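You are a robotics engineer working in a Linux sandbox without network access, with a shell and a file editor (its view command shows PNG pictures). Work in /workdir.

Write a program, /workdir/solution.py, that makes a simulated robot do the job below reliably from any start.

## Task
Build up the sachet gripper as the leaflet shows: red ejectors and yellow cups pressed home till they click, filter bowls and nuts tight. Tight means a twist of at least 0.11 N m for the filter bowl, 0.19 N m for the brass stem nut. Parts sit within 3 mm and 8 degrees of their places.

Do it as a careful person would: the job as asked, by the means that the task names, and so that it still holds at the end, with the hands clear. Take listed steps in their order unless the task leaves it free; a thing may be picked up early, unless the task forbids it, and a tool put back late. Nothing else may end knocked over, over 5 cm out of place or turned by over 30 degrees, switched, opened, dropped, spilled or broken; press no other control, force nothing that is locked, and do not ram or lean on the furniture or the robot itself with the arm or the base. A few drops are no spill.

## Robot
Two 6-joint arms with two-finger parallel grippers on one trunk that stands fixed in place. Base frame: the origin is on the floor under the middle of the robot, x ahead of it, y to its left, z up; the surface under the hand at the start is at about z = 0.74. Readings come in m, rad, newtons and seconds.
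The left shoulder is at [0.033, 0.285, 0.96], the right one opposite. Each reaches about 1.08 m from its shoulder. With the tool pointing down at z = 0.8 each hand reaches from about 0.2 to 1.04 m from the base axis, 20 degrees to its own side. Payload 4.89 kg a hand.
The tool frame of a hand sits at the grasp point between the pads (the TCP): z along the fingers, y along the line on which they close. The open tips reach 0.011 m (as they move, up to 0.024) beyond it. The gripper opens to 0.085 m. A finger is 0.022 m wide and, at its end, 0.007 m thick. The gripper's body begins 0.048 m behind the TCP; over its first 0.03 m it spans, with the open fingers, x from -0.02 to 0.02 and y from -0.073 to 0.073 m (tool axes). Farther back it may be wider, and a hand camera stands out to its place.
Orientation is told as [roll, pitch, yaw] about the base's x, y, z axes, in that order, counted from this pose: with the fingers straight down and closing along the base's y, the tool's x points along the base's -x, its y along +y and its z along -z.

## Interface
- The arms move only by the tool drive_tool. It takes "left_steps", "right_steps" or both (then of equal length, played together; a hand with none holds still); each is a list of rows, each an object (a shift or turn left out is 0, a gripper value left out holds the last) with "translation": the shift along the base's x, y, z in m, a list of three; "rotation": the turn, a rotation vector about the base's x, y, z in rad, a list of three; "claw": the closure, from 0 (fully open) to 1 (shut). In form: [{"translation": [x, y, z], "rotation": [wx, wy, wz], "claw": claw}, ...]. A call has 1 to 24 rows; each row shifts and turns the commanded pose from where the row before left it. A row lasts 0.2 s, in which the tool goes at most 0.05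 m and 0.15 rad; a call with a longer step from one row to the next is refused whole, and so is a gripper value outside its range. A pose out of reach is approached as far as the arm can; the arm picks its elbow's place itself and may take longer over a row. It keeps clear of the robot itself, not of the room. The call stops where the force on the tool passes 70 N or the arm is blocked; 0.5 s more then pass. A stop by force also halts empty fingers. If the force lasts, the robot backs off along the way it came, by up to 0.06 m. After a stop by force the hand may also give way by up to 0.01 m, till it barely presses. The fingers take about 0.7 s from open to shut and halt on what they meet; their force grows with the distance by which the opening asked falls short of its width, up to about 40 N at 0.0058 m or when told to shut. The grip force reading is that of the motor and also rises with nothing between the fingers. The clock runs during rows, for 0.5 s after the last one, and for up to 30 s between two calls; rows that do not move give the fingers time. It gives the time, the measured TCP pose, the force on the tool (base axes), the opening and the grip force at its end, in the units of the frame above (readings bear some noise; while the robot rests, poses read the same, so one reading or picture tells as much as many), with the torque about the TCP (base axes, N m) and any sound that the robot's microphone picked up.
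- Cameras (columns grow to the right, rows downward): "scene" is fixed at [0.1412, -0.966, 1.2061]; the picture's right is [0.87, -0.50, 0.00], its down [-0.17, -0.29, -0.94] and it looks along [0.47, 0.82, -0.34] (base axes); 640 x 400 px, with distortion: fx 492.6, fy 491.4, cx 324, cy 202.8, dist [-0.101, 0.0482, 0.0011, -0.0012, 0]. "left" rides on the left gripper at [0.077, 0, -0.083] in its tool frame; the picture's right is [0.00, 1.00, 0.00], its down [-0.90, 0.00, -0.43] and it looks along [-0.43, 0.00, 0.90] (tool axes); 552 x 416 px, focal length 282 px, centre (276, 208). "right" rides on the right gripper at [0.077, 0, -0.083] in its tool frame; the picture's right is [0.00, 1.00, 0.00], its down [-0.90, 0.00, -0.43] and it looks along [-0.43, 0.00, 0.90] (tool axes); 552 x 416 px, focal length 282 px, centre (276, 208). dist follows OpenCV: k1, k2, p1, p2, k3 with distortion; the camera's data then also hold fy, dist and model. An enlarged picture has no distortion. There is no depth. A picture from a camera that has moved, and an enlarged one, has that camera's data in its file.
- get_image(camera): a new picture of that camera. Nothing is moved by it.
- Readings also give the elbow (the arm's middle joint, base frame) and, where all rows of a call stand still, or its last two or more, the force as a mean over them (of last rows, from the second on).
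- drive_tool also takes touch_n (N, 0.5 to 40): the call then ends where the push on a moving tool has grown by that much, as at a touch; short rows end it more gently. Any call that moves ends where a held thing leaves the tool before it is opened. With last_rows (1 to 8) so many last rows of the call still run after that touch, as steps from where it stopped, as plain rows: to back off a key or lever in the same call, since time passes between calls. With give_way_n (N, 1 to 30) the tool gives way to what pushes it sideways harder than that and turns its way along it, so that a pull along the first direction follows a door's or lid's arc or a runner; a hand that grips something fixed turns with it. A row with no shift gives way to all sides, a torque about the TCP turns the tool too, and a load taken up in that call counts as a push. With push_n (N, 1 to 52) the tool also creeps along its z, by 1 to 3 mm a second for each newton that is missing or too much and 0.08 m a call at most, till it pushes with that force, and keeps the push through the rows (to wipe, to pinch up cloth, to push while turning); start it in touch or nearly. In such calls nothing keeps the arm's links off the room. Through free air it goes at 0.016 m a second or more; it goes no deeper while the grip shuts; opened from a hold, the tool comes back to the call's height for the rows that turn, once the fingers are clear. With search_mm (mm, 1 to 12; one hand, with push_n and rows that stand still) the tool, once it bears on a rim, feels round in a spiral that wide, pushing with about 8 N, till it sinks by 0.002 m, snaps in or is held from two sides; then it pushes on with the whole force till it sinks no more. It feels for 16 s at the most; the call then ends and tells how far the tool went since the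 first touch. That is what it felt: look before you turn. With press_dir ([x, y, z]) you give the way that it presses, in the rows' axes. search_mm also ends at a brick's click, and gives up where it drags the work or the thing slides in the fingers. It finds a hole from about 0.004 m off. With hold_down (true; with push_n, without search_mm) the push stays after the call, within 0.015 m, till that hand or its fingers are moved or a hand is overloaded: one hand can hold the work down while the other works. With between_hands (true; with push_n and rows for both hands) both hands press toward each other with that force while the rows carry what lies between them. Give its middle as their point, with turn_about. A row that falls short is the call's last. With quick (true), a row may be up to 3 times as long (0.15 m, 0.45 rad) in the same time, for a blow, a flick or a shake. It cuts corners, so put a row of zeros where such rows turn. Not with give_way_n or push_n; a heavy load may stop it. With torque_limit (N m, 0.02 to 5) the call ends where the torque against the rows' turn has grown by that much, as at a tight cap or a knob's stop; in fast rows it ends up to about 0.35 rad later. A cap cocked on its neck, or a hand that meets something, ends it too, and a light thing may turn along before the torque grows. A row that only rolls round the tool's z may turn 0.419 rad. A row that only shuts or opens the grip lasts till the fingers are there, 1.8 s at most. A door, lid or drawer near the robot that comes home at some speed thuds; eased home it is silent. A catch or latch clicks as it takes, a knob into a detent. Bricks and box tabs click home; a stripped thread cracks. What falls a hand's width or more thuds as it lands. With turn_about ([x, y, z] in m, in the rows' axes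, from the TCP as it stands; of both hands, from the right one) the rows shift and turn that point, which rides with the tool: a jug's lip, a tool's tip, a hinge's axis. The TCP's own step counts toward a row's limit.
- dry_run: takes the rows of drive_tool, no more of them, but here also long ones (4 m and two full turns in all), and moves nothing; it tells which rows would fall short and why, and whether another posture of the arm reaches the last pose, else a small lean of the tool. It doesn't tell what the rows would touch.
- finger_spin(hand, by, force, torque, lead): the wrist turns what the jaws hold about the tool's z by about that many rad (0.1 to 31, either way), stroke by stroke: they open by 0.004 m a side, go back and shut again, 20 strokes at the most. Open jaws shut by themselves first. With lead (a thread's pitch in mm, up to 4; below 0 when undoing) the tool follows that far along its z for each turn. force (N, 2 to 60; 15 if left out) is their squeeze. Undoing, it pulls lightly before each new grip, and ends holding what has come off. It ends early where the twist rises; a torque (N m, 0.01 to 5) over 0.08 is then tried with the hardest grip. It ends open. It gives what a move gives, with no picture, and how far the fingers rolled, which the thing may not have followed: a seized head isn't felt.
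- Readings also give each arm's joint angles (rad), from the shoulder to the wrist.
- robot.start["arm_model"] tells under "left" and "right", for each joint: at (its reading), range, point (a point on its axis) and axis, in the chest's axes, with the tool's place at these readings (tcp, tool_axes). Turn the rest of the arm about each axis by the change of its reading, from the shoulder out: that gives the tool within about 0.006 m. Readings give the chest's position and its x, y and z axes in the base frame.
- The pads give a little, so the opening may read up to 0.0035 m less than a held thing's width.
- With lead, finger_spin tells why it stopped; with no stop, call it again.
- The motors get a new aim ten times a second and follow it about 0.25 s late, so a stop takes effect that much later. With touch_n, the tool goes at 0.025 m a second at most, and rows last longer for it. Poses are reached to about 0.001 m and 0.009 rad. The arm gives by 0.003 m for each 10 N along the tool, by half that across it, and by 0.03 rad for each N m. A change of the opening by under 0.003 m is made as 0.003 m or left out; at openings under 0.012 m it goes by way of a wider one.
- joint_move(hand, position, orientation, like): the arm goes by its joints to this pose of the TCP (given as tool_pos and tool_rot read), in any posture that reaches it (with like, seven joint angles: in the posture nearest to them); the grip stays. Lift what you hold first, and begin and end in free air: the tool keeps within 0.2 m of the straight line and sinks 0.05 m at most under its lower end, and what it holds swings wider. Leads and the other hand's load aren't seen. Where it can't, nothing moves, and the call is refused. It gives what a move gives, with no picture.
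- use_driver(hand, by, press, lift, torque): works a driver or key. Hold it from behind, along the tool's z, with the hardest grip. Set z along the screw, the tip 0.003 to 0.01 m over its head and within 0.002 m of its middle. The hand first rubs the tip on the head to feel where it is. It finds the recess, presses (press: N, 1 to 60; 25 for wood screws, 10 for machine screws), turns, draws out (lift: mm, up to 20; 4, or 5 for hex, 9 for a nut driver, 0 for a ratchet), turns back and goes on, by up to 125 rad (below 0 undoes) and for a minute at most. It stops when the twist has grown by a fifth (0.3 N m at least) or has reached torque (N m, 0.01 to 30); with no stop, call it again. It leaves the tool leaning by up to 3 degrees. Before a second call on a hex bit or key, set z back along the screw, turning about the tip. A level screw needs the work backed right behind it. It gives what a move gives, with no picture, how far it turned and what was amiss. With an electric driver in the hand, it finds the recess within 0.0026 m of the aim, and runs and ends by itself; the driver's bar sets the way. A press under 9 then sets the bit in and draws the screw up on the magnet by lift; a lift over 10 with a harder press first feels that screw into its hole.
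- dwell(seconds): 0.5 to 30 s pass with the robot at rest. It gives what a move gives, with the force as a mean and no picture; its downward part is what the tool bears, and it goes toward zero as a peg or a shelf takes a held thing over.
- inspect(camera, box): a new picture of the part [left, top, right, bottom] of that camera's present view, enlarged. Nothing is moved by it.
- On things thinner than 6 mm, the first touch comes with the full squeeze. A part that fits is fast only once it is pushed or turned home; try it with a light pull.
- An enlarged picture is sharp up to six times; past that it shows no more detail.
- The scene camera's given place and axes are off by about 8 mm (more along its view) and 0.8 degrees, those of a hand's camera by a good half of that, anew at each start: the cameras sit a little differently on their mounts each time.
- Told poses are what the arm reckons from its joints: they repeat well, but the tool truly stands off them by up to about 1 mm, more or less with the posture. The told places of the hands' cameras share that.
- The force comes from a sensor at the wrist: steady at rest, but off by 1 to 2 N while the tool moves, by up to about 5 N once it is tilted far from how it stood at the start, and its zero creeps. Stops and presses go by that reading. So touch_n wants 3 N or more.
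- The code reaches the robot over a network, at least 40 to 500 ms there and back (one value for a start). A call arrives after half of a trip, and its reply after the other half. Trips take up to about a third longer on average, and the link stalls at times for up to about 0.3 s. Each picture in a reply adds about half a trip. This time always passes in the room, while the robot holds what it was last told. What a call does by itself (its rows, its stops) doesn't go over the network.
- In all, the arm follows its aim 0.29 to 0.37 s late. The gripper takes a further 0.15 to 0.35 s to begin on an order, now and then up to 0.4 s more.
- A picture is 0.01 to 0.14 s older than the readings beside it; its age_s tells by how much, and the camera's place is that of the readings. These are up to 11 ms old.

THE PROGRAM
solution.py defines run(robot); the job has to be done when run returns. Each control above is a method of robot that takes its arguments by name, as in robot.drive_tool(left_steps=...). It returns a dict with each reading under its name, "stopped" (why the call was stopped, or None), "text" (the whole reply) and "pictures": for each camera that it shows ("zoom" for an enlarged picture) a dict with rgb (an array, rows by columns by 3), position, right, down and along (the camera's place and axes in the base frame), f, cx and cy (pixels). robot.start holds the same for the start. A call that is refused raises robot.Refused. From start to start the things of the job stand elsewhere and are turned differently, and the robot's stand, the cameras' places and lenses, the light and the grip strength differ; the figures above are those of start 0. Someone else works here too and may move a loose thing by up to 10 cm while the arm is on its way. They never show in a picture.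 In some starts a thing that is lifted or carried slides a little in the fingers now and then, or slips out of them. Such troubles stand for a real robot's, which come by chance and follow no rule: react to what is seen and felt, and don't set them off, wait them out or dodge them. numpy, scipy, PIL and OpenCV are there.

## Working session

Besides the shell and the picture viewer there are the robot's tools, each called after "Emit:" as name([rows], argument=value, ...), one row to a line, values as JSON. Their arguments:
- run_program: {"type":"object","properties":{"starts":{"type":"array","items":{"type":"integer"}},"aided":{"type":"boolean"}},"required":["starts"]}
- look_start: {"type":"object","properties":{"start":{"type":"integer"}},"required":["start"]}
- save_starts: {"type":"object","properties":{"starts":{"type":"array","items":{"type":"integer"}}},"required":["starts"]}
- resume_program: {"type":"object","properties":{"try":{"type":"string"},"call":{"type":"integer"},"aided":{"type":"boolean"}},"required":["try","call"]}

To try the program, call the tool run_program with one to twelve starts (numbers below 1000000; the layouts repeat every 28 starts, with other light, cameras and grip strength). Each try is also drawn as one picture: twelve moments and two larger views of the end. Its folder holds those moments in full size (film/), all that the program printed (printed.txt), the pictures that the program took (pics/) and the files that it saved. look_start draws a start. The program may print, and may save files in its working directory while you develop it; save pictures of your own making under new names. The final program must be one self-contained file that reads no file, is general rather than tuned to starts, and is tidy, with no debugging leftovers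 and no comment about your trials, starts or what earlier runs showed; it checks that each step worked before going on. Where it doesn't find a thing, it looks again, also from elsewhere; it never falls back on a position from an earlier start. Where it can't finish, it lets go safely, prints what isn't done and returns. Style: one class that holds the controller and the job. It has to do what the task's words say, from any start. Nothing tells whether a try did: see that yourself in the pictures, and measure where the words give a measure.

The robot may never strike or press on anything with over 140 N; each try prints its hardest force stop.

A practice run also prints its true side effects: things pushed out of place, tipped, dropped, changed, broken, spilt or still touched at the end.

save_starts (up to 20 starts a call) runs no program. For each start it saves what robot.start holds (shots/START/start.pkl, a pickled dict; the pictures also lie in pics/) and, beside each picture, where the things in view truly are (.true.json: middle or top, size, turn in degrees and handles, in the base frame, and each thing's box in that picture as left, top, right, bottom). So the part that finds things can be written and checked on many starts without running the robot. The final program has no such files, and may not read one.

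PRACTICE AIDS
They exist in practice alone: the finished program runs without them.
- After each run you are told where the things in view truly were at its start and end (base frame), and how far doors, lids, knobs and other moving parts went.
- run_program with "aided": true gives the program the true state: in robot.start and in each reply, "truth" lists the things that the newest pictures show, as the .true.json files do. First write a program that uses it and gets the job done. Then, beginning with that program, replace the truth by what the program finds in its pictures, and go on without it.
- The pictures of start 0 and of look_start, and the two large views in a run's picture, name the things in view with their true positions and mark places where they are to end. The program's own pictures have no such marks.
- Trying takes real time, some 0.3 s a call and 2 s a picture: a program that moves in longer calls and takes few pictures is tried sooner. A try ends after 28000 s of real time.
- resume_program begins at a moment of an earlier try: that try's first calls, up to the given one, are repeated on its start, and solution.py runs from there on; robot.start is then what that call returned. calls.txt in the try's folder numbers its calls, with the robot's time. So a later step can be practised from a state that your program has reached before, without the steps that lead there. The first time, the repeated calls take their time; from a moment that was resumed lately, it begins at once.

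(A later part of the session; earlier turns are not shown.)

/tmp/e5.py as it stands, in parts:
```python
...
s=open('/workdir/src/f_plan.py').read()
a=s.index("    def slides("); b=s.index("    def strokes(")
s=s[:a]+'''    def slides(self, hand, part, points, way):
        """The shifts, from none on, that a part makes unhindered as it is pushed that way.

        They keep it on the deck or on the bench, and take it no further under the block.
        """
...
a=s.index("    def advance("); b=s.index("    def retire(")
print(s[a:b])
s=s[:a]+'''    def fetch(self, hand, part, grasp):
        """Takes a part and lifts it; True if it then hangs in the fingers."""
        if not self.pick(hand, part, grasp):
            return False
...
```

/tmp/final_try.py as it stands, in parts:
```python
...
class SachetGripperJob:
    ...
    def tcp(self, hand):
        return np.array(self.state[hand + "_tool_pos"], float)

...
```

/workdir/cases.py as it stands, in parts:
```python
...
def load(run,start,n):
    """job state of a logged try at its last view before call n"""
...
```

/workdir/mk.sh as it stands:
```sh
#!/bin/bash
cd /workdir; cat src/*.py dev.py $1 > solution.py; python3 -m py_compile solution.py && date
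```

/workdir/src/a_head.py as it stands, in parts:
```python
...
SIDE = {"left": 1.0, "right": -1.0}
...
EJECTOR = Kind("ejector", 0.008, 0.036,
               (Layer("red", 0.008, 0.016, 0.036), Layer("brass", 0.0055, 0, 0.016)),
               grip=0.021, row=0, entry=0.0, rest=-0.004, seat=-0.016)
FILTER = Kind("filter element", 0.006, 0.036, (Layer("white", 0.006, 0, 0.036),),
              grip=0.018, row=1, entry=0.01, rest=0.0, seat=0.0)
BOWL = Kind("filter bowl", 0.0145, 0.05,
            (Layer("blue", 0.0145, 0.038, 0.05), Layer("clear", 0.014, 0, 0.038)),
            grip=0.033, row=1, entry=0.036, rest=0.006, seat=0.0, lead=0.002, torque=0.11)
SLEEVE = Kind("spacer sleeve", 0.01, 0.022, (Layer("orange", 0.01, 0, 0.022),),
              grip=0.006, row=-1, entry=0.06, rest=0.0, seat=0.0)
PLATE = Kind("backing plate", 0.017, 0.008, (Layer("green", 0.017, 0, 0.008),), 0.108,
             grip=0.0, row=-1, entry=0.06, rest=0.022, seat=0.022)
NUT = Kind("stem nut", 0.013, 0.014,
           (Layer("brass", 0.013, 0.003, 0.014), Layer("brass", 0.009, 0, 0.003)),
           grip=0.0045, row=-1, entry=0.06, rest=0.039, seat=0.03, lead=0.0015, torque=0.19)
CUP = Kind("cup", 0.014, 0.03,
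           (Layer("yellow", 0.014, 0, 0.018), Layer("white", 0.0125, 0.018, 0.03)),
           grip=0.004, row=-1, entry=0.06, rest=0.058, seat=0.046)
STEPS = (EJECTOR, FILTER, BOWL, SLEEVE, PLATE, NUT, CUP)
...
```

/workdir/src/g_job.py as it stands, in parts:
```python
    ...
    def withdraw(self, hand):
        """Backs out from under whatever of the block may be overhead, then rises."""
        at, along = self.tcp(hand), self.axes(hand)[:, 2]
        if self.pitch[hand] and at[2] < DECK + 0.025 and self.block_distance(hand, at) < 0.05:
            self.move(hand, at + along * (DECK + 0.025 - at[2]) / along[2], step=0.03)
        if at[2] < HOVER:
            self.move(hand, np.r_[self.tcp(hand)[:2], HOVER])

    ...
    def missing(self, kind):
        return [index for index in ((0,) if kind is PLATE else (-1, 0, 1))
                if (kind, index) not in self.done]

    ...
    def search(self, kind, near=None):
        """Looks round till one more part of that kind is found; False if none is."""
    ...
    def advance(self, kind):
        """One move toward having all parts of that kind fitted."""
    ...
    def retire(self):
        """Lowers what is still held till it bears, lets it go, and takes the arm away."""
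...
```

Emit:
run_program(starts=[27], aided=true)

```text
start 27: the program ran to its end; ended at 77 s after 63 calls; force stops 0; side effects: none; picture: runs/025_start27/film.png
truly, at the start (base frame, m): filter element middle [0.777, -0.053, 0.758], turned -120.0 degrees; spacer sleeve middle [0.777, -0.296, 0.751], turned -95.0 degrees; filter element middle [0.472, -0.302, 0.758], turned 19.0 degrees; spacer sleeve middle [0.532, -0.241, 0.751], turned -107.0 degrees; filter element middle [0.523, -0.023, 0.758], turned 132.0 degrees; spacer sleeve middle [0.719, -0.23, 0.751], turned 31.0 degrees; backing plate middle [0.593, -0.481, 0.756], turned -95.0 degrees; ejector cartridge middle [0.419, -0.045, 0.758], turned -140.0 degrees; filter bowl middle [0.521, 0.071, 0.765], turned 125.0 degrees; brass stem nut middle [0.479, -0.193, 0.747], turned -3.0 degrees; bellows cup middle [0.712, -0.14, 0.755], turned 134.0 degrees; ejector cartridge middle [0.435, -0.123, 0.758], turned -120.0 degrees; filter bowl middle [0.807, 0.1, 0.765], turned 102.0 degrees; brass stem nut middle [0.661, -0.399, 0.747], turned -117.0 degrees; bellows cup middle [0.533, -0.298, 0.755], turned -69.0 degrees; ejector cartridge middle [0.391, -0.154, 0.758], turned 24.0 degrees
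truly, at the end (base frame, m): filter element middle [0.777, -0.053, 0.758], turned -120.0 degrees; spacer sleeve middle [0.777, -0.296, 0.751], turned -95.0 degrees; filter element middle [0.472, -0.302, 0.758], turned 19.0 degrees; spacer sleeve middle [0.532, -0.241, 0.751], turned -107.0 degrees; filter element middle [0.523, -0.023, 0.758], turned 132.0 degrees; spacer sleeve middle [0.719, -0.23, 0.751], turned 31.0 degrees; backing plate middle [0.593, -0.481, 0.756], turned -95.0 degrees; filter bowl middle [0.521, 0.071, 0.765], turned 125.0 degrees; brass stem nut middle [0.479, -0.193, 0.747], turned -3.0 degrees; bellows cup middle [0.712, -0.14, 0.755], turned 134.0 degrees; filter bowl middle [0.807, 0.1, 0.765], turned 102.0 degrees; brass stem nut middle [0.661, -0.399, 0.747], turned -117.0 degrees; bellows cup middle [0.533, -0.298, 0.755], turned -69.0 degrees; ejector cartridge middle [0.391, -0.154, 0.758], turned 24.0 degrees; brass stem nut middle [0.754, -0.542, 0.747], turned -178.0 degrees; bellows cup middle [0.41, -0.404, 0.755], turned -109.0 degrees
done 0
```

```bash
cd /workdir; cat > mkcases.py <<'EOF'
import pickle,base64,zlib,numpy as np
C={}
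def add(t,run,start,n,kind,near):
    P=pickle.load(open(f'runs/{run}_start{start}/views.pkl','rb'))
    v=[v for v in P['views'] if v['n']>=n][0] if n else P['views'][-1]
    st=pickle.load(open(f'shots/{start}/start.pkl','rb'))
    pics={h:dict({k:x for k,x in st['pictures'][h].items() if k!='rgb'},rgb=np.zeros_like(st['pictures'][h]['rgb'])) for h in ('left','right')}
    c={k:P[k] for k in ('mount','tint','sites','leaflet','bare')}
    c.update(done=v['done'],loose=v['loose'],kind=kind,near=near,start={'arm_model':st['arm_model'],'chest position':st['chest position'],'pictures':pics})
    C[t]=c; return c
add(1417.5,'018',168,649,3,[0.59,-0.146,0.8]); add(1248.2,'018',170,551,5,[0.61,-0.09,0.8]); add(852.5,'018',171,433,5,[0.49,-0.05,0.8])
add(1842.3,'018',172,844,5,[0.587,-0.1,0.8]); add(226.3,'019',179,129,0,[0.744,-0.2,0.8])
c=add(868.5,'025',27,0,5,[0.62,-0.33,0.8]); c['done']=[(k,i) for k in range(4) for i in (-1,0,1)]+[(4,0),(5,-1),(5,1)]; c['loose']=[p for p in c['loose'] if p['kind']==6]
open('x_case.py','w').write('import base64,zlib\nCASES=pickle.loads(zlib.decompress(base64.b64decode("'+base64.b64encode(zlib.compress(pickle.dumps(C))).decode()+'''")))
NM={'ejector cartridge':EJECTOR,'filter element':FILTER,'filter bowl':BOWL,'spacer sleeve':SLEEVE,'backing plate':PLATE,'brass stem nut':NUT,'bellows cup':CUP}
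class Merged:
    def __init__(s,r,start): s.r=r; s.start=start; s.Refused=r.Refused
    def __getattr__(s,n): return getattr(s.r,n)
class Case(Dev):
    def __init__(s,robot):
        s.c=c=CASES[min(CASES,key=lambda t:abs(t-robot.start['time']))]
        super().__init__(Merged(robot,{**robot.start,**c['start']}))
        s.mount,s.tint,s.sites,s.leaflet,s.bare=(c[k] for k in ('mount','tint','sites','leaflet','bare'))
        s.done=[(STEPS[k],i) for k,i in c['done']]
        s.loose=[SimpleNamespace(**{'shoved':[],**p,'kind':STEPS[p['kind']]}) for p in c['loose']]
        s.active=min(SIDE,key=lambda h:abs(s.tcp(h)[1]-s.sites[h][1]))
Dev=Case
def TEST(j):
    kind=STEPS[j.c['kind']]; j.withdraw(j.active); j.search(kind,np.array(j.c['near']))
    try:
        for r in range(30):
            if not j.missing(kind): break
            j.advance(kind)
    except j.GiveUp as e: print(e)
    print('missing',j.missing(kind),'rounds',r); j.retire()
''')
EOF
python3 mkcases.py; ./mk.sh x_case.py; cat > lg2.sh <<'EOF'
#!/bin/bash
d=$(ls -d runs/* | tail -1); echo $d; grep -v "\]   \. \|guesses\|\] locate\|\] stroke\|\] twist\|\] look\|blocker False" $d/log.txt | sed 's/kind=//g; s/doubt=False sure=1.0//g; s/  */ /g' | cut -c1-200 | head -${1:-30}
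EOF
chmod +x lg2.sh
```

```text
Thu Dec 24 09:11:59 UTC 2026
```

Emit:
resume_program(try="021_start27", call=423)

```text
start 27: the program ran to its end; ended at 1337 s after 212 calls; force stops 0; side effects: none; picture: runs/026_start27/film.png
truly, at the start (base frame, m): filter element middle [0.777, -0.053, 0.758], turned -120.0 degrees; spacer sleeve middle [0.777, -0.296, 0.751], turned -95.0 degrees; filter element middle [0.472, -0.302, 0.758], turned 19.0 degrees; spacer sleeve middle [0.532, -0.241, 0.751], turned -107.0 degrees; filter element middle [0.523, -0.023, 0.758], turned 132.0 degrees; spacer sleeve middle [0.719, -0.23, 0.751], turned 31.0 degrees; backing plate middle [0.593, -0.481, 0.756], turned -95.0 degrees; ejector cartridge middle [0.419, -0.045, 0.758], turned -140.0 degrees; filter bowl middle [0.521, 0.071, 0.765], turned 125.0 degrees; brass stem nut middle [0.479, -0.193, 0.747], turned -3.0 degrees; bellows cup middle [0.712, -0.14, 0.755], turned 134.0 degrees; ejector cartridge middle [0.435, -0.123, 0.758], turned -120.0 degrees; filter bowl middle [0.807, 0.1, 0.765], turned 102.0 degrees; brass stem nut middle [0.661, -0.399, 0.747], turned -117.0 degrees; bellows cup middle [0.533, -0.298, 0.755], turned -69.0 degrees; ejector cartridge middle [0.391, -0.154, 0.758], turned 24.0 degrees
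truly, at the end (base frame, m): filter element middle [0.67, -0.165, 0.813], turned -125.0 degrees; spacer sleeve middle [0.586, -0.336, 0.806], turned -74.0 degrees; filter element middle [0.67, -0.336, 0.813], turned 24.0 degrees; filter element middle [0.67, -0.25, 0.813], turned 127.0 degrees; spacer sleeve middle [0.586, -0.165, 0.806], turned 24.0 degrees; backing plate middle [0.586, -0.25, 0.821], turned -90.0 degrees; ejector cartridge middle [0.628, -0.165, 0.797], turned -115.0 degrees; filter bowl middle [0.67, -0.335, 0.82], turned 115.0 degrees; brass stem nut middle [0.586, -0.165, 0.832], turned -20.0 degrees; bellows cup middle [0.712, -0.14, 0.755], turned 134.0 degrees; ejector cartridge middle [0.628, -0.25, 0.797], turned -115.0 degrees; filter bowl middle [0.67, -0.165, 0.82], turned 95.0 degrees; brass stem nut middle [0.586, -0.25, 0.832], turned -20.0 degrees; bellows cup middle [0.484, -0.276, 0.755], turned -59.0 degrees; ejector cartridge middle [0.628, -0.335, 0.797], turned 59.0 degrees; filter bowl middle [0.67, -0.25, 0.82], turned -114.0 degrees
missing [] rounds 12
done 16
```

```bash
cd /workdir; ./lg2.sh
```

```text
runs/026_start27
[19 902s] examined {stem nut foot=[ 0.5795 -0.3349 0.753 ] } [0.0736 0.9973 0. ]
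[19 902s] blocker True {cup foot=[ 0.5346 -0.2986 0.74 ] doubt=False sure=0.9583}
[21 910s] grasp right {cup foot=[ 0.5335 -0.2982 0.74 ] } {cost=2.2615 yaw=-0.1745 pitch=0.0 lean=None gap=0.046}
[27 922s] rest {cup foot=[ 0.4841 -0.276 0.7401] doubt=False sure=0.0} -0.0 0.0
[34 939s] grasp right {stem nut foot=[ 0.5795 -0.3349 0.753 ] } {cost=16.5462 yaw=-0.0737 pitch=-0.58 lean=0.0 gap=0.032}
[42 958s] rest {stem nut foot=[ 0.388 -0.307 0.7531] doubt=False sure=0.0} 0.0 0.0
[55 986s] examined {stem nut foot=[ 0.3882 -0.3066 0.753 ] } [-0.0237 0.9997 0. ]
[57 990s] grasp right {stem nut foot=[ 0.3882 -0.3066 0.753 ] } {cost=5.1052 yaw=-1.5471 pitch=-0.58 lean=0.99 gap=0.044}
[64 1006s] rest {stem nut foot=[ 0.388 -0.252 0.7401] doubt=False sure=0.0} -1.5708 0.99
[74 1027s] grasp right {stem nut foot=[ 0.3883 -0.252 0.74 ] } {cost=0.0 yaw=-1.5708 pitch=0.0 lean=None gap=0.044}
[80 1040s] dropped 
[91 1058s] examined {stem nut foot=[ 0.5294 -0.2519 0.754 ] } [ 0. 0. -1.]
[93 1065s] grasp right {stem nut foot=[ 0.5294 -0.2519 0.754 ] } {cost=14.0545 yaw=0.0 pitch=0.0 lean=0.0 gap=0.044}
[99 1079s] rest {stem nut foot=[ 0.46 -0.18 0.754] doubt=False sure=0.0} 0.0 0.0
[111 1105s] examined {stem nut foot=[ 0.4601 -0.18 0.754 ] } [-0. 0. -1.]
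[113 1108s] grasp right {stem nut foot=[ 0.4601 -0.18 0.754 ] } {cost=11.1202 yaw=2.0944 pitch=0.99 lean=-0.58 gap=0.044}
[120 1126s] rest {stem nut foot=[ 0.436 -0.187 0.753] doubt=False sure=0.0} 1.5708 -0.58
[135 1156s] examined {stem nut foot=[ 0.4347 -0.1872 0.753 ] } [-0.0077 1. 0. ]
[137 1159s] grasp right {stem nut foot=[ 0.4347 -0.1872 0.753 ] } {cost=5.1057 yaw=-1.5631 pitch=-0.58 lean=0.99 gap=0.044}
[144 1175s] rest {stem nut foot=[ 0.412 -0.156 0.74 ] doubt=False sure=0.0} -1.5708 0.99
[154 1196s] grasp right {stem nut foot=[ 0.4122 -0.1561 0.74 ] } {cost=0.0005 yaw=-1.5708 pitch=0.0 lean=None gap=0.044}
[160 1210s] dropped 
[171 1228s] examined {stem nut foot=[ 0.5009 -0.1598 0.74 ] } [0. 0. 1.]
[173 1233s] grasp right {stem nut foot=[ 0.5009 -0.1598 0.74 ] } {cost=0.0002 yaw=0.5236 pitch=0.0 lean=None gap=0.044}
[182 1251s] enter stem nut 0.0002
[210 1332s] fitted v44 {stem nut foot=[ 0.5858 -0.2505 0.825 ] quality=0.55 shown=1 cover=0.685 spill=0.0} [ 0.0001 -0.0002 0. ]
[212 1337s] real 632
```

Emit:
resume_program(try="019_start179", call=131, aided=true)

```text
start 179: the program ran to its end; ended at 630 s after 138 calls; force stops 0; side effects: none; picture: runs/027_start179/film.png
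truly, at the start (base frame, m): filter element middle [0.614, 0.005, 0.758], turned -149.0 degrees; spacer sleeve middle [0.603, -0.064, 0.751], turned -55.0 degrees; filter element middle [0.656, 0.129, 0.758], turned 130.0 degrees; spacer sleeve middle [0.874, -0.038, 0.751], turned -15.0 degrees; filter element middle [0.533, -0.09, 0.758], turned -56.0 degrees; spacer sleeve middle [0.656, -0.227, 0.751], turned -72.0 degrees; backing plate middle [0.567, -0.276, 0.756], turned -95.0 degrees; ejector cartridge middle [0.794, 0.255, 0.758], turned 18.0 degrees; filter bowl middle [0.569, 0.141, 0.765], turned 89.0 degrees; brass stem nut middle [0.836, -0.236, 0.747], turned -164.0 degrees; bellows cup middle [0.758, -0.475, 0.755], turned -174.0 degrees; ejector cartridge middle [0.823, -0.044, 0.758], turned 50.0 degrees; filter bowl middle [0.836, 0.197, 0.765], turned 172.0 degrees; brass stem nut middle [0.612, -0.439, 0.747], turned 81.0 degrees; bellows cup middle [0.79, -0.298, 0.755], turned -62.0 degrees; ejector cartridge middle [0.859, -0.085, 0.758], turned -42.0 degrees
truly, at the end (base frame, m): filter element middle [0.614, 0.005, 0.758], turned -149.0 degrees; spacer sleeve middle [0.603, -0.064, 0.751], turned -55.0 degrees; filter element middle [0.656, 0.129, 0.758], turned 130.0 degrees; spacer sleeve middle [0.874, -0.038, 0.751], turned -15.0 degrees; filter element middle [0.533, -0.09, 0.758], turned -56.0 degrees; spacer sleeve middle [0.656, -0.227, 0.751], turned -72.0 degrees; backing plate middle [0.567, -0.276, 0.756], turned -95.0 degrees; ejector cartridge middle [0.728, -0.015, 0.797], turned 33.0 degrees; filter bowl middle [0.569, 0.141, 0.765], turned 89.0 degrees; brass stem nut middle [0.836, -0.236, 0.747], turned -164.0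 degrees; bellows cup middle [0.758, -0.475, 0.755], turned -174.0 degrees; ejector cartridge middle [0.728, -0.1, 0.797], turned 35.0 degrees; filter bowl middle [0.836, 0.197, 0.765], turned 172.0 degrees; brass stem nut middle [0.612, -0.439, 0.747], turned 81.0 degrees; bellows cup middle [0.79, -0.298, 0.755], turned -62.0 degrees; ejector cartridge middle [0.787, -0.1, 0.748], turned -11.0 degrees
missing [-1] rounds 29
done 2
```

```bash
cd /workdir; ./lg2.sh 24
```

```text
runs/027_start179
[24 270s] examined {ejector foot=[ 0.7822 -0.101 0.748 ] } [0.3344 0.9424 0. ]
[24 270s] blocker True None
[24 270s] shove right {ejector foot=[ 0.7822 -0.101 0.748 ] } {cost=38.88 yaw=-0.0 pitch=0.0} [-0. -0.048 -0. ]
[38 319s] examined {ejector foot=[ 0.783 -0.1186 0.748 ] } [0.2151 0.9766 0. ]
[38 319s] blocker True None
[38 319s] shove right {ejector foot=[ 0.783 -0.1186 0.748 ] } None None
[45 340s] examined {ejector foot=[ 0.7829 -0.1185 0.748 ] } [0.2172 0.9761 0. ]
[45 340s] blocker True None
[45 340s] shove right {ejector foot=[ 0.7829 -0.1185 0.748 ] } None None
[52 361s] examined {ejector foot=[ 0.7825 -0.1187 0.748 ] } [0.2189 0.9757 0. ]
[52 361s] blocker True None
[52 361s] shove right {ejector foot=[ 0.7825 -0.1187 0.748 ] } None None
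[59 382s] examined {ejector foot=[ 0.7827 -0.1187 0.748 ] } [0.2061 0.9785 0. ]
[59 382s] blocker True None
[59 382s] shove right {ejector foot=[ 0.7827 -0.1187 0.748 ] } None None
[66 404s] examined {ejector foot=[ 0.7826 -0.1187 0.748 ] } [0.2206 0.9754 0. ]
[66 404s] blocker True None
[66 404s] shove right {ejector foot=[ 0.7826 -0.1187 0.748 ] } None None
[73 424s] examined {ejector foot=[ 0.783 -0.1185 0.748 ] } [0.2123 0.9772 0. ]
[73 424s] blocker True None
[73 424s] shove right {ejector foot=[ 0.783 -0.1185 0.748 ] } None None
[80 445s] examined {ejector foot=[ 0.7828 -0.1187 0.748 ] } [0.2141 0.9768 0. ]
[80 445s] blocker True None
[80 445s] shove right {ejector foot=[ 0.7828 -0.1187 0.748 ] } None None
```

Emit:
resume_program(try="018_start171", call=437, aided=true)

```text
start 171: the program ran to its end; ended at 1752 s after 354 calls; force stops 0; side effects: none; picture: runs/028_start171/film.png
truly, at the start (base frame, m): filter element middle [0.628, 0.32, 0.758], turned -40.0 degrees; spacer sleeve middle [0.719, 0.131, 0.751], turned -178.0 degrees; filter element middle [0.338, 0.296, 0.758], turned 0.0 degrees; spacer sleeve middle [0.439, -0.06, 0.751], turned 58.0 degrees; filter element middle [0.718, -0.075, 0.758], turned 61.0 degrees; spacer sleeve middle [0.359, -0.086, 0.751], turned -33.0 degrees; backing plate middle [0.465, -0.329, 0.756], turned -91.0 degrees; ejector cartridge middle [0.683, 0.125, 0.758], turned 18.0 degrees; filter bowl middle [0.303, 0.07, 0.765], turned -137.0 degrees; brass stem nut middle [0.247, -0.145, 0.747], turned -142.0 degrees; bellows cup middle [0.407, -0.144, 0.755], turned 40.0 degrees; ejector cartridge middle [0.607, 0.029, 0.758], turned -142.0 degrees; filter bowl middle [0.636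, -0.057, 0.765], turned -86.0 degrees; brass stem nut middle [0.702, -0.385, 0.747], turned -96.0 degrees; bellows cup middle [0.573, -0.352, 0.755], turned 28.0 degrees; ejector cartridge middle [0.341, 0.005, 0.758], turned 6.0 degrees
truly, at the end (base frame, m): filter element middle [0.57, 0.035, 0.813], turned -40.0 degrees; spacer sleeve middle [0.486, 0.035, 0.806], turned -155.0 degrees; filter element middle [0.57, -0.05, 0.813], turned -6.0 degrees; spacer sleeve middle [0.486, -0.05, 0.806], turned 108.0 degrees; filter element middle [0.57, -0.135, 0.813], turned 66.0 degrees; spacer sleeve middle [0.486, -0.135, 0.806], turned -33.0 degrees; backing plate middle [0.485, -0.05, 0.821], turned -90.0 degrees; ejector cartridge middle [0.528, 0.035, 0.797], turned 15.0 degrees; filter bowl middle [0.57, -0.05, 0.82], turned -137.0 degrees; brass stem nut middle [0.486, -0.05, 0.832], turned -165.0 degrees; bellows cup middle [0.407, -0.144, 0.755], turned 40.0 degrees; ejector cartridge middle [0.528, -0.05, 0.797], turned -142.0 degrees; filter bowl middle [0.57, -0.135, 0.82], turned -44.0 degrees; brass stem nut middle [0.486, -0.135, 0.832], turned -111.0 degrees; bellows cup middle [0.573, -0.352, 0.755], turned 28.0 degrees; ejector cartridge middle [0.528, -0.135, 0.797], turned 1.0 degrees
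no further stem nut was found
missing [1] rounds 20
done 15
```

```bash
cd /workdir; ./lg2.sh 24
```

```text
runs/028_start171
[10 869s] examined {stem nut foot=[ 0.5241 -0.108 0.795 ] } [0. 0. 1.]
[10 869s] blocker True None
[12 883s] grasp right {stem nut foot=[ 0.5241 -0.108 0.795 ] } {cost=28.8616 yaw=2.618 pitch=0.0 lean=None gap=0.044}
[24 904s] examined {stem nut foot=[ 0.5244 -0.1079 0.795 ] } [0. 0. 1.]
[24 904s] blocker True None
[24 904s] shove right {stem nut foot=[ 0.5244 -0.1079 0.795 ] } {cost=6.5997 yaw=2.7489 pitch=0.2} [-0.0166 0.0069 -0. ]
[38 958s] examined {stem nut foot=[ 0.5113 -0.1062 0.795 ] } [0. 0. 1.]
[38 958s] blocker True None
[40 967s] grasp right {stem nut foot=[ 0.5113 -0.1062 0.795 ] } {cost=27.2634 yaw=0.0 pitch=0.0 lean=None gap=0.044}
[52 989s] examined {stem nut foot=[ 0.511 -0.106 0.795] } [0. 0. 1.]
[54 1000s] grasp right {stem nut foot=[ 0.511 -0.106 0.795] } {cost=20.7596 yaw=0.1745 pitch=0.0 lean=0.0 gap=0.031}
[66 1022s] examined {stem nut foot=[ 0.511 -0.106 0.795] } [0. 0. 1.]
[68 1033s] grasp right {stem nut foot=[ 0.511 -0.106 0.795] } {cost=25.9064 yaw=0.1745 pitch=0.0 lean=0.0 gap=0.031}
[80 1056s] examined {stem nut foot=[ 0.5112 -0.1062 0.795 ] } [0. 0. 1.]
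[80 1056s] blocker True None
[80 1056s] shove right {stem nut foot=[ 0.5112 -0.1062 0.795 ] } {cost=30.3 yaw=-1.5708 pitch=0.0} [-0.018 0. -0. ]
[94 1113s] examined {stem nut foot=[ 0.4985 -0.1071 0.8124] } [ 0. -0. -1.]
[96 1121s] grasp right {stem nut foot=[ 0.2474 -0.1456 0.74 ] } {cost=0.0002 yaw=2.4435 pitch=0.0 lean=None gap=0.044}
[105 1140s] enter stem nut -0.0001
[133 1222s] fitted v32 {stem nut foot=[ 0.4862 -0.0513 0.825 ] quality=0.55 shown=1 cover=0.6701 spill=0.0} [ 0.0001 -0.0005 0. ]
[135 1228s] grasp right {stem nut foot=[ 0.7021 -0.3852 0.74 ] } {cost=0.0005 yaw=1.5708 pitch=0.0 lean=None gap=0.044}
[144 1247s] enter stem nut 0.0002
[172 1330s] fitted v35 {stem nut foot=[ 0.4861 -0.1364 0.825 ] quality=0.5583 shown=1 cover=0.672 spill=0.0397} [ 0.0004 -0.0006 0. ]
[172 1330s] blocker True None
```

```bash
cd /workdir; awk '{n=substr($1,2)+0} (n>=13 && n<=18) || (n>=25 && n<=32) || (n>=55 && n<=60) || (n>=69 && n<=74)' runs/028_start171/log.txt | grep "\]   \. " | sed 's/; the commanded.*//; s/the force on the tool changed by as much as was asked/TOUCH/' | cut -c1-210; python3 - <<'EOF'
import pickle,cv2,numpy as np
P=pickle.load(open('/workdir/runs/028_start171/views.pkl','rb'))
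vs=[v for v in P['views'] if 5<=v['n']<=95]
sel=[v for v in vs if v['n'] in (6,8,10,15,34,36,38,43,57,90,92,94)]
ims=[cv2.putText(cv2.resize(cv2.imdecode(v['png'],1)[...,::-1].copy(),(400,300)),str(v['n']),(5,20),0,0.7,(0,0,255),2) for v in sel]
while len(ims)%4: ims.append(0*ims[0])
cv2.imwrite('/tmp/a.png',np.vstack([np.hstack(ims[i:i+4]) for i in range(0,len(ims),4)]))
EOF
```

```text
[13 883s]   . r n=1  p=[0.5239, -0.1081, 0.9151] r=[0.005, -0.007, 2.62] F=[0.4, 0.5, 0.0] Mz=-0.01 g=0.0445/0.0 
[14 888s]   . r n=2 {'touch_n': 8} p=[0.5242, -0.1078, 0.8461] r=[-0.002, 0.001, 2.62] F=[1.3, 0.0, 3.8] Mz=-0.01 g=0.0445/0.3 
[16 891s]   . r n=3 {'touch_n': 6} p=[0.525, -0.1079, 0.8456] r=[0.0, 0.001, 2.62] F=[0.7, 0.5, 2.9] Mz=0.01 g=0.0445/0.1 stopped in row 2 (right hand): TOUCH
[17 892s]   . r n=2  p=[0.5245, -0.108, 0.9145] r=[-0.004, 0.003, 2.62] F=[0.7, 0.2, -0.3] Mz=-0.02 g=0.0442/0.1 
[18 894s]   . r n=1  p=[0.5244, -0.1079, 0.9455] r=[0.0, -0.001, 2.613] F=[-0.1, 0.6, -0.7] Mz=-0.01 g=0.0445/0.0 
[25 904s]   . r n=24  p=[0.5408, -0.0894, 0.9233] r=[0.002, 0.143, 1.557] F=[0.2, 1.1, -0.8] Mz=-0.01 g=0.0/35.2 
[26 936s]   . r n=9  p=[0.5458, -0.1044, 0.9155] r=[0.004, 0.203, 2.756] F=[0.8, 1.3, -0.2] Mz=-0.05 g=0.0/35.7 
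[27 938s]   . r n=2 {'touch_n': 8} p=[0.5445, -0.1054, 0.8532] r=[-0.005, 0.196, 2.75] F=[0.4, 0.9, 1.0] Mz=-0.03 g=0.0/36.0 
[28 942s]   . r n=3 {'touch_n': 5} p=[0.5495, -0.1079, 0.8303] r=[0.005, 0.202, 2.754] F=[0.9, 1.2, 0.6] Mz=-0.05 g=0.0/35.3 
[29 943s]   . r n=7 {'touch_n': 6} p=[0.5327, -0.1012, 0.8295] r=[-0.004, 0.204, 2.753] F=[1.3, 0.7, 0.2] Mz=-0.04 g=0.0/35.2 
[30 945s]   . r n=2  p=[0.5281, -0.099, 0.8533] r=[0.003, 0.194, 2.752] F=[0.8, 1.0, -0.8] Mz=-0.06 g=0.0/35.4 
[31 946s]   . r n=2  p=[0.528, -0.0991, 0.9144] r=[-0.005, 0.195, 2.75] F=[0.8, 1.4, -0.2] Mz=-0.05 g=0.0/35.3 
[32 948s]   . r n=1  p=[0.5276, -0.099, 0.9456] r=[0.0, 0.204, 2.753] F=[0.5, 1.2, -0.2] Mz=-0.05 g=0.0/35.4 
[55 1000s]   . r n=1  p=[0.5185, -0.1045, 0.915] r=[0.005, 0.002, 0.174] F=[0.1, 0.7, -0.1] Mz=0.0 g=0.0307/0.0 
[56 1004s]   . r n=2 {'touch_n': 8} p=[0.5193, -0.1047, 0.8453] r=[0.0, -0.003, 0.174] F=[0.1, 0.7, 0.3] Mz=0.0 g=0.0307/0.1 
[58 1008s]   . r n=2 {'touch_n': 6} p=[0.5194, -0.1046, 0.832] r=[-0.002, -0.003, 0.174] F=[0.1, 0.8, 1.6] Mz=-0.01 g=0.0307/0.4 stopped in row 2 (right hand): TOUCH
[59 1009s]   . r n=2  p=[0.5193, -0.1051, 0.9147] r=[0.002, 0.003, 0.175] F=[0.4, 1.3, -0.6] Mz=0.0 g=0.0307/0.1 
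[60 1010s]   . r n=1  p=[0.5192, -0.1049, 0.9449] r=[0.002, 0.001, 0.175] F=[-0.1, 0.4, -0.5] Mz=-0.02 g=0.0307/0.0 
[69 1033s]   . r n=1  p=[0.5185, -0.1044, 0.9154] r=[0.002, -0.002, 0.178] F=[0.5, 0.5, 0.3] Mz=0.0 g=0.0307/0.0 
[70 1037s]   . r n=2 {'touch_n': 8} p=[0.5193, -0.1047, 0.8445] r=[0.002, 0.0, 0.178] F=[-0.1, 0.9, 0.5] Mz=0.0 g=0.0307/0.0 
[72 1041s]   . r n=2 {'touch_n': 6} p=[0.5198, -0.1045, 0.8318] r=[-0.007, 0.005, 0.178] F=[0.7, 1.3, 1.5] Mz=0.01 g=0.0307/0.3 stopped in row 2 (right hand): TOUCH
[73 1043s]   . r n=2  p=[0.519, -0.1047, 0.9149] r=[0.002, -0.002, 0.167] F=[0.4, 1.4, 0.1] Mz=-0.01 g=0.0307/0.1 
[74 1044s]   . r n=1  p=[0.5189, -0.1045, 0.9445] r=[0.0, -0.002, 0.169] F=[0.2, 1.0, -0.5] Mz=-0.02 g=0.0307/0.0 
```

View /tmp/a.png

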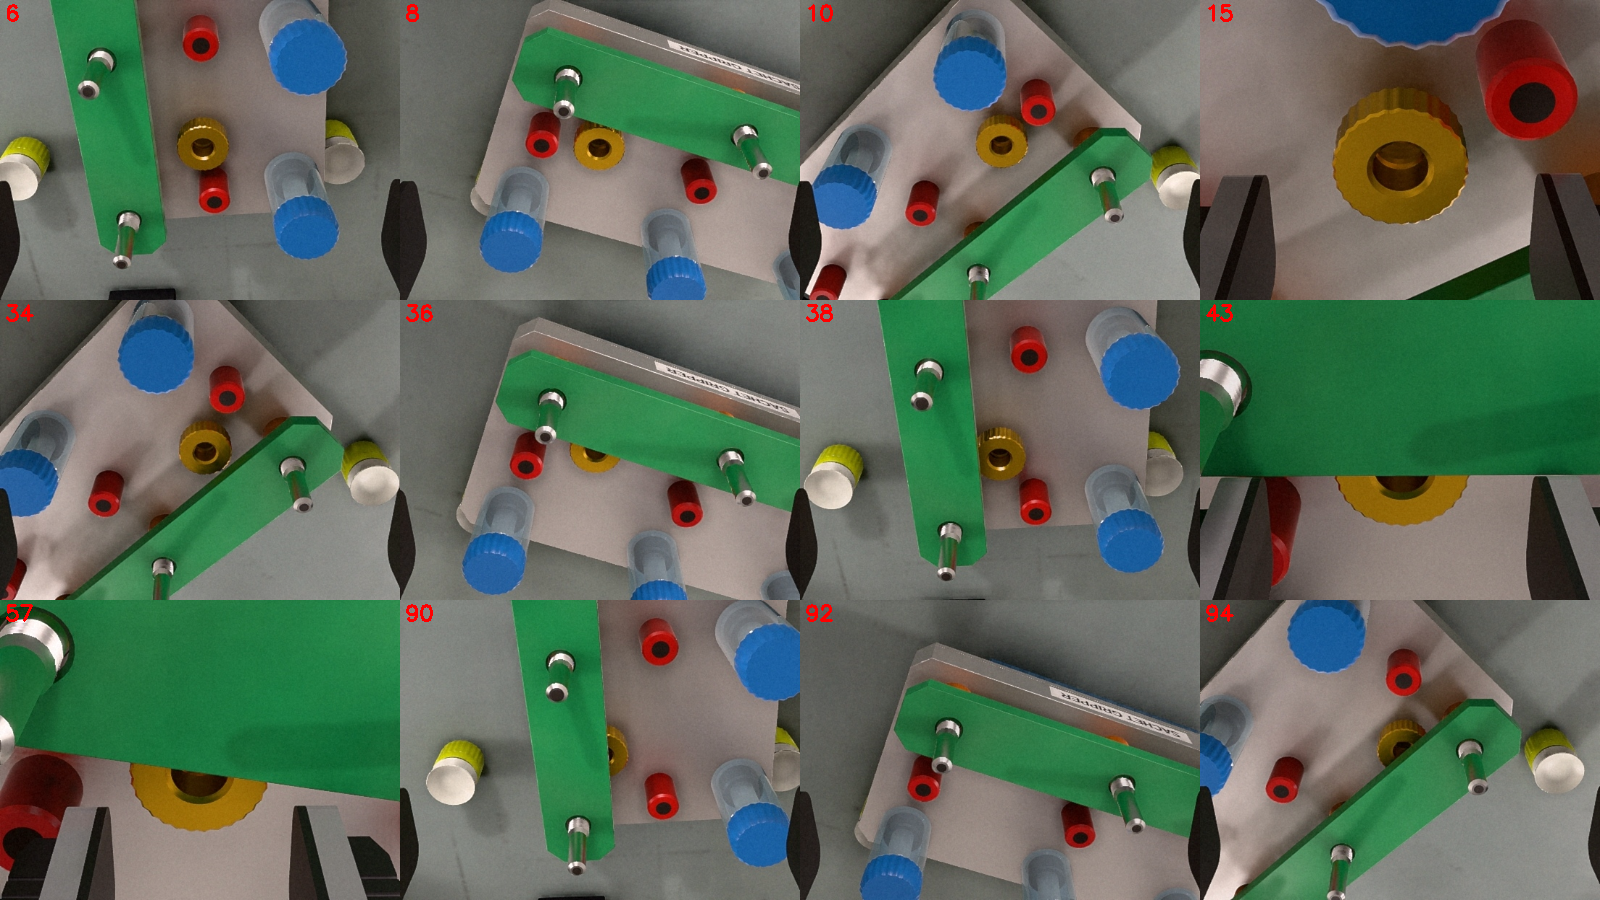

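```bash
cd /workdir && cp solution.py /tmp/dev_solution_backup.py && cp final_v1.py solution.py && ls && wc -l src/* final_v1.py && cat fin.py mk.sh
```

```text
__pycache__
ba0.py
c0.npy
cases.py
dev.py
ed.py
endview.py
events.py
fin.py
final_v1.py
lg.sh
lg2.sh
lib.py
mk.sh
mkcases.py
mont.py
off.py
pics
probe_read.py
runs
rv.py
seq.py
shots
slides.py
solution.py
src
src_v1
src_v2
src_v3
src_v4
src_v5_final1
start0
t1.py
t10.py
t11.py
t12.py
t13.py
t14.py
t15.py
t16.py
t17.py
t18.py
t19.py
t2.py
t20.py
t21.py
t22.py
t23.py
t24.py
t25.py
t26.py
t27.py
t28.py
t29.py
t3.py
t30.py
t4.py
t5.py
t6.py
t7.py
t8.py
t9.py
truth.py
x_case.py
x_drag.py
x_drop.py
x_inj.py
x_stat.py
x_survey.py
x_tq.py
   179 src/a_head.py
   128 src/b_motion.py
   218 src/c_vision.py
    90 src/d_block.py
   196 src/e_parts.py
   207 src/e_stray.py
   351 src/f_plan.py
   433 src/g_job.py
  1647 final_v1.py
  3449 total
import glob,ast,re,sys
src=''.join(open(f).read() for f in sorted(glob.glob('/workdir/src/*.py')))
src=''.join(l for l in src.splitlines(True) if 'self.trace(' not in l)
open(sys.argv[1] if len(sys.argv)>1 else '/workdir/solution.py','w').write(src)
t=ast.parse(src)
names=[n.id for n in ast.walk(t) if isinstance(n,ast.Name) and isinstance(n.ctx,ast.Load)]
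attrs=[n.attr for n in ast.walk(t) if isinstance(n,ast.Attribute) and isinstance(n.ctx,ast.Load)]
for n in t.body:
    if isinstance(n,(ast.Import,ast.ImportFrom)):
        for a in n.names:
            if (a.asname or a.name) not in names: print('unused import',a.name)
    if isinstance(n,ast.Assign):
        for x in ast.walk(n.targets[0]):
            if isinstance(x,ast.Name) and x.id not in names: print('unused const',x.id)
for f in ast.walk(t):
    if isinstance(f,ast.FunctionDef):
        if f.name not in attrs+names+['run','__init__']: print('unused def',f.name)
        loads={n.id for n in ast.walk(f) if isinstance(n,ast.Name) and isinstance(n.ctx,ast.Load)}
        stores={n.id for n in ast.walk(f) if isinstance(n,ast.Name) and isinstance(n.ctx,ast.Store)}|{a.arg for a in f.args.args}
        for v in stores-loads-{'_'}: print('unused var',f.name,v)
    if isinstance(f,ast.Call) and getattr(f.func,'id','')=='SimpleNamespace':
        for k in f.keywords:
            if k.arg not in attrs: print('unused field',k.arg)
    if isinstance(f,ast.Attribute) and isinstance(f.ctx,ast.Store) and f.attr not in attrs: print('unused attr',f.attr)
for i,l in enumerate(src.split('\n'),1):
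    if len(l)>100: print('long',i,len(l),l.strip()[:60])
print(src.count('\n'),'lines')
#!/bin/bash
cd /workdir; cat src/*.py dev.py $1 > solution.py; python3 -m py_compile solution.py && date
```

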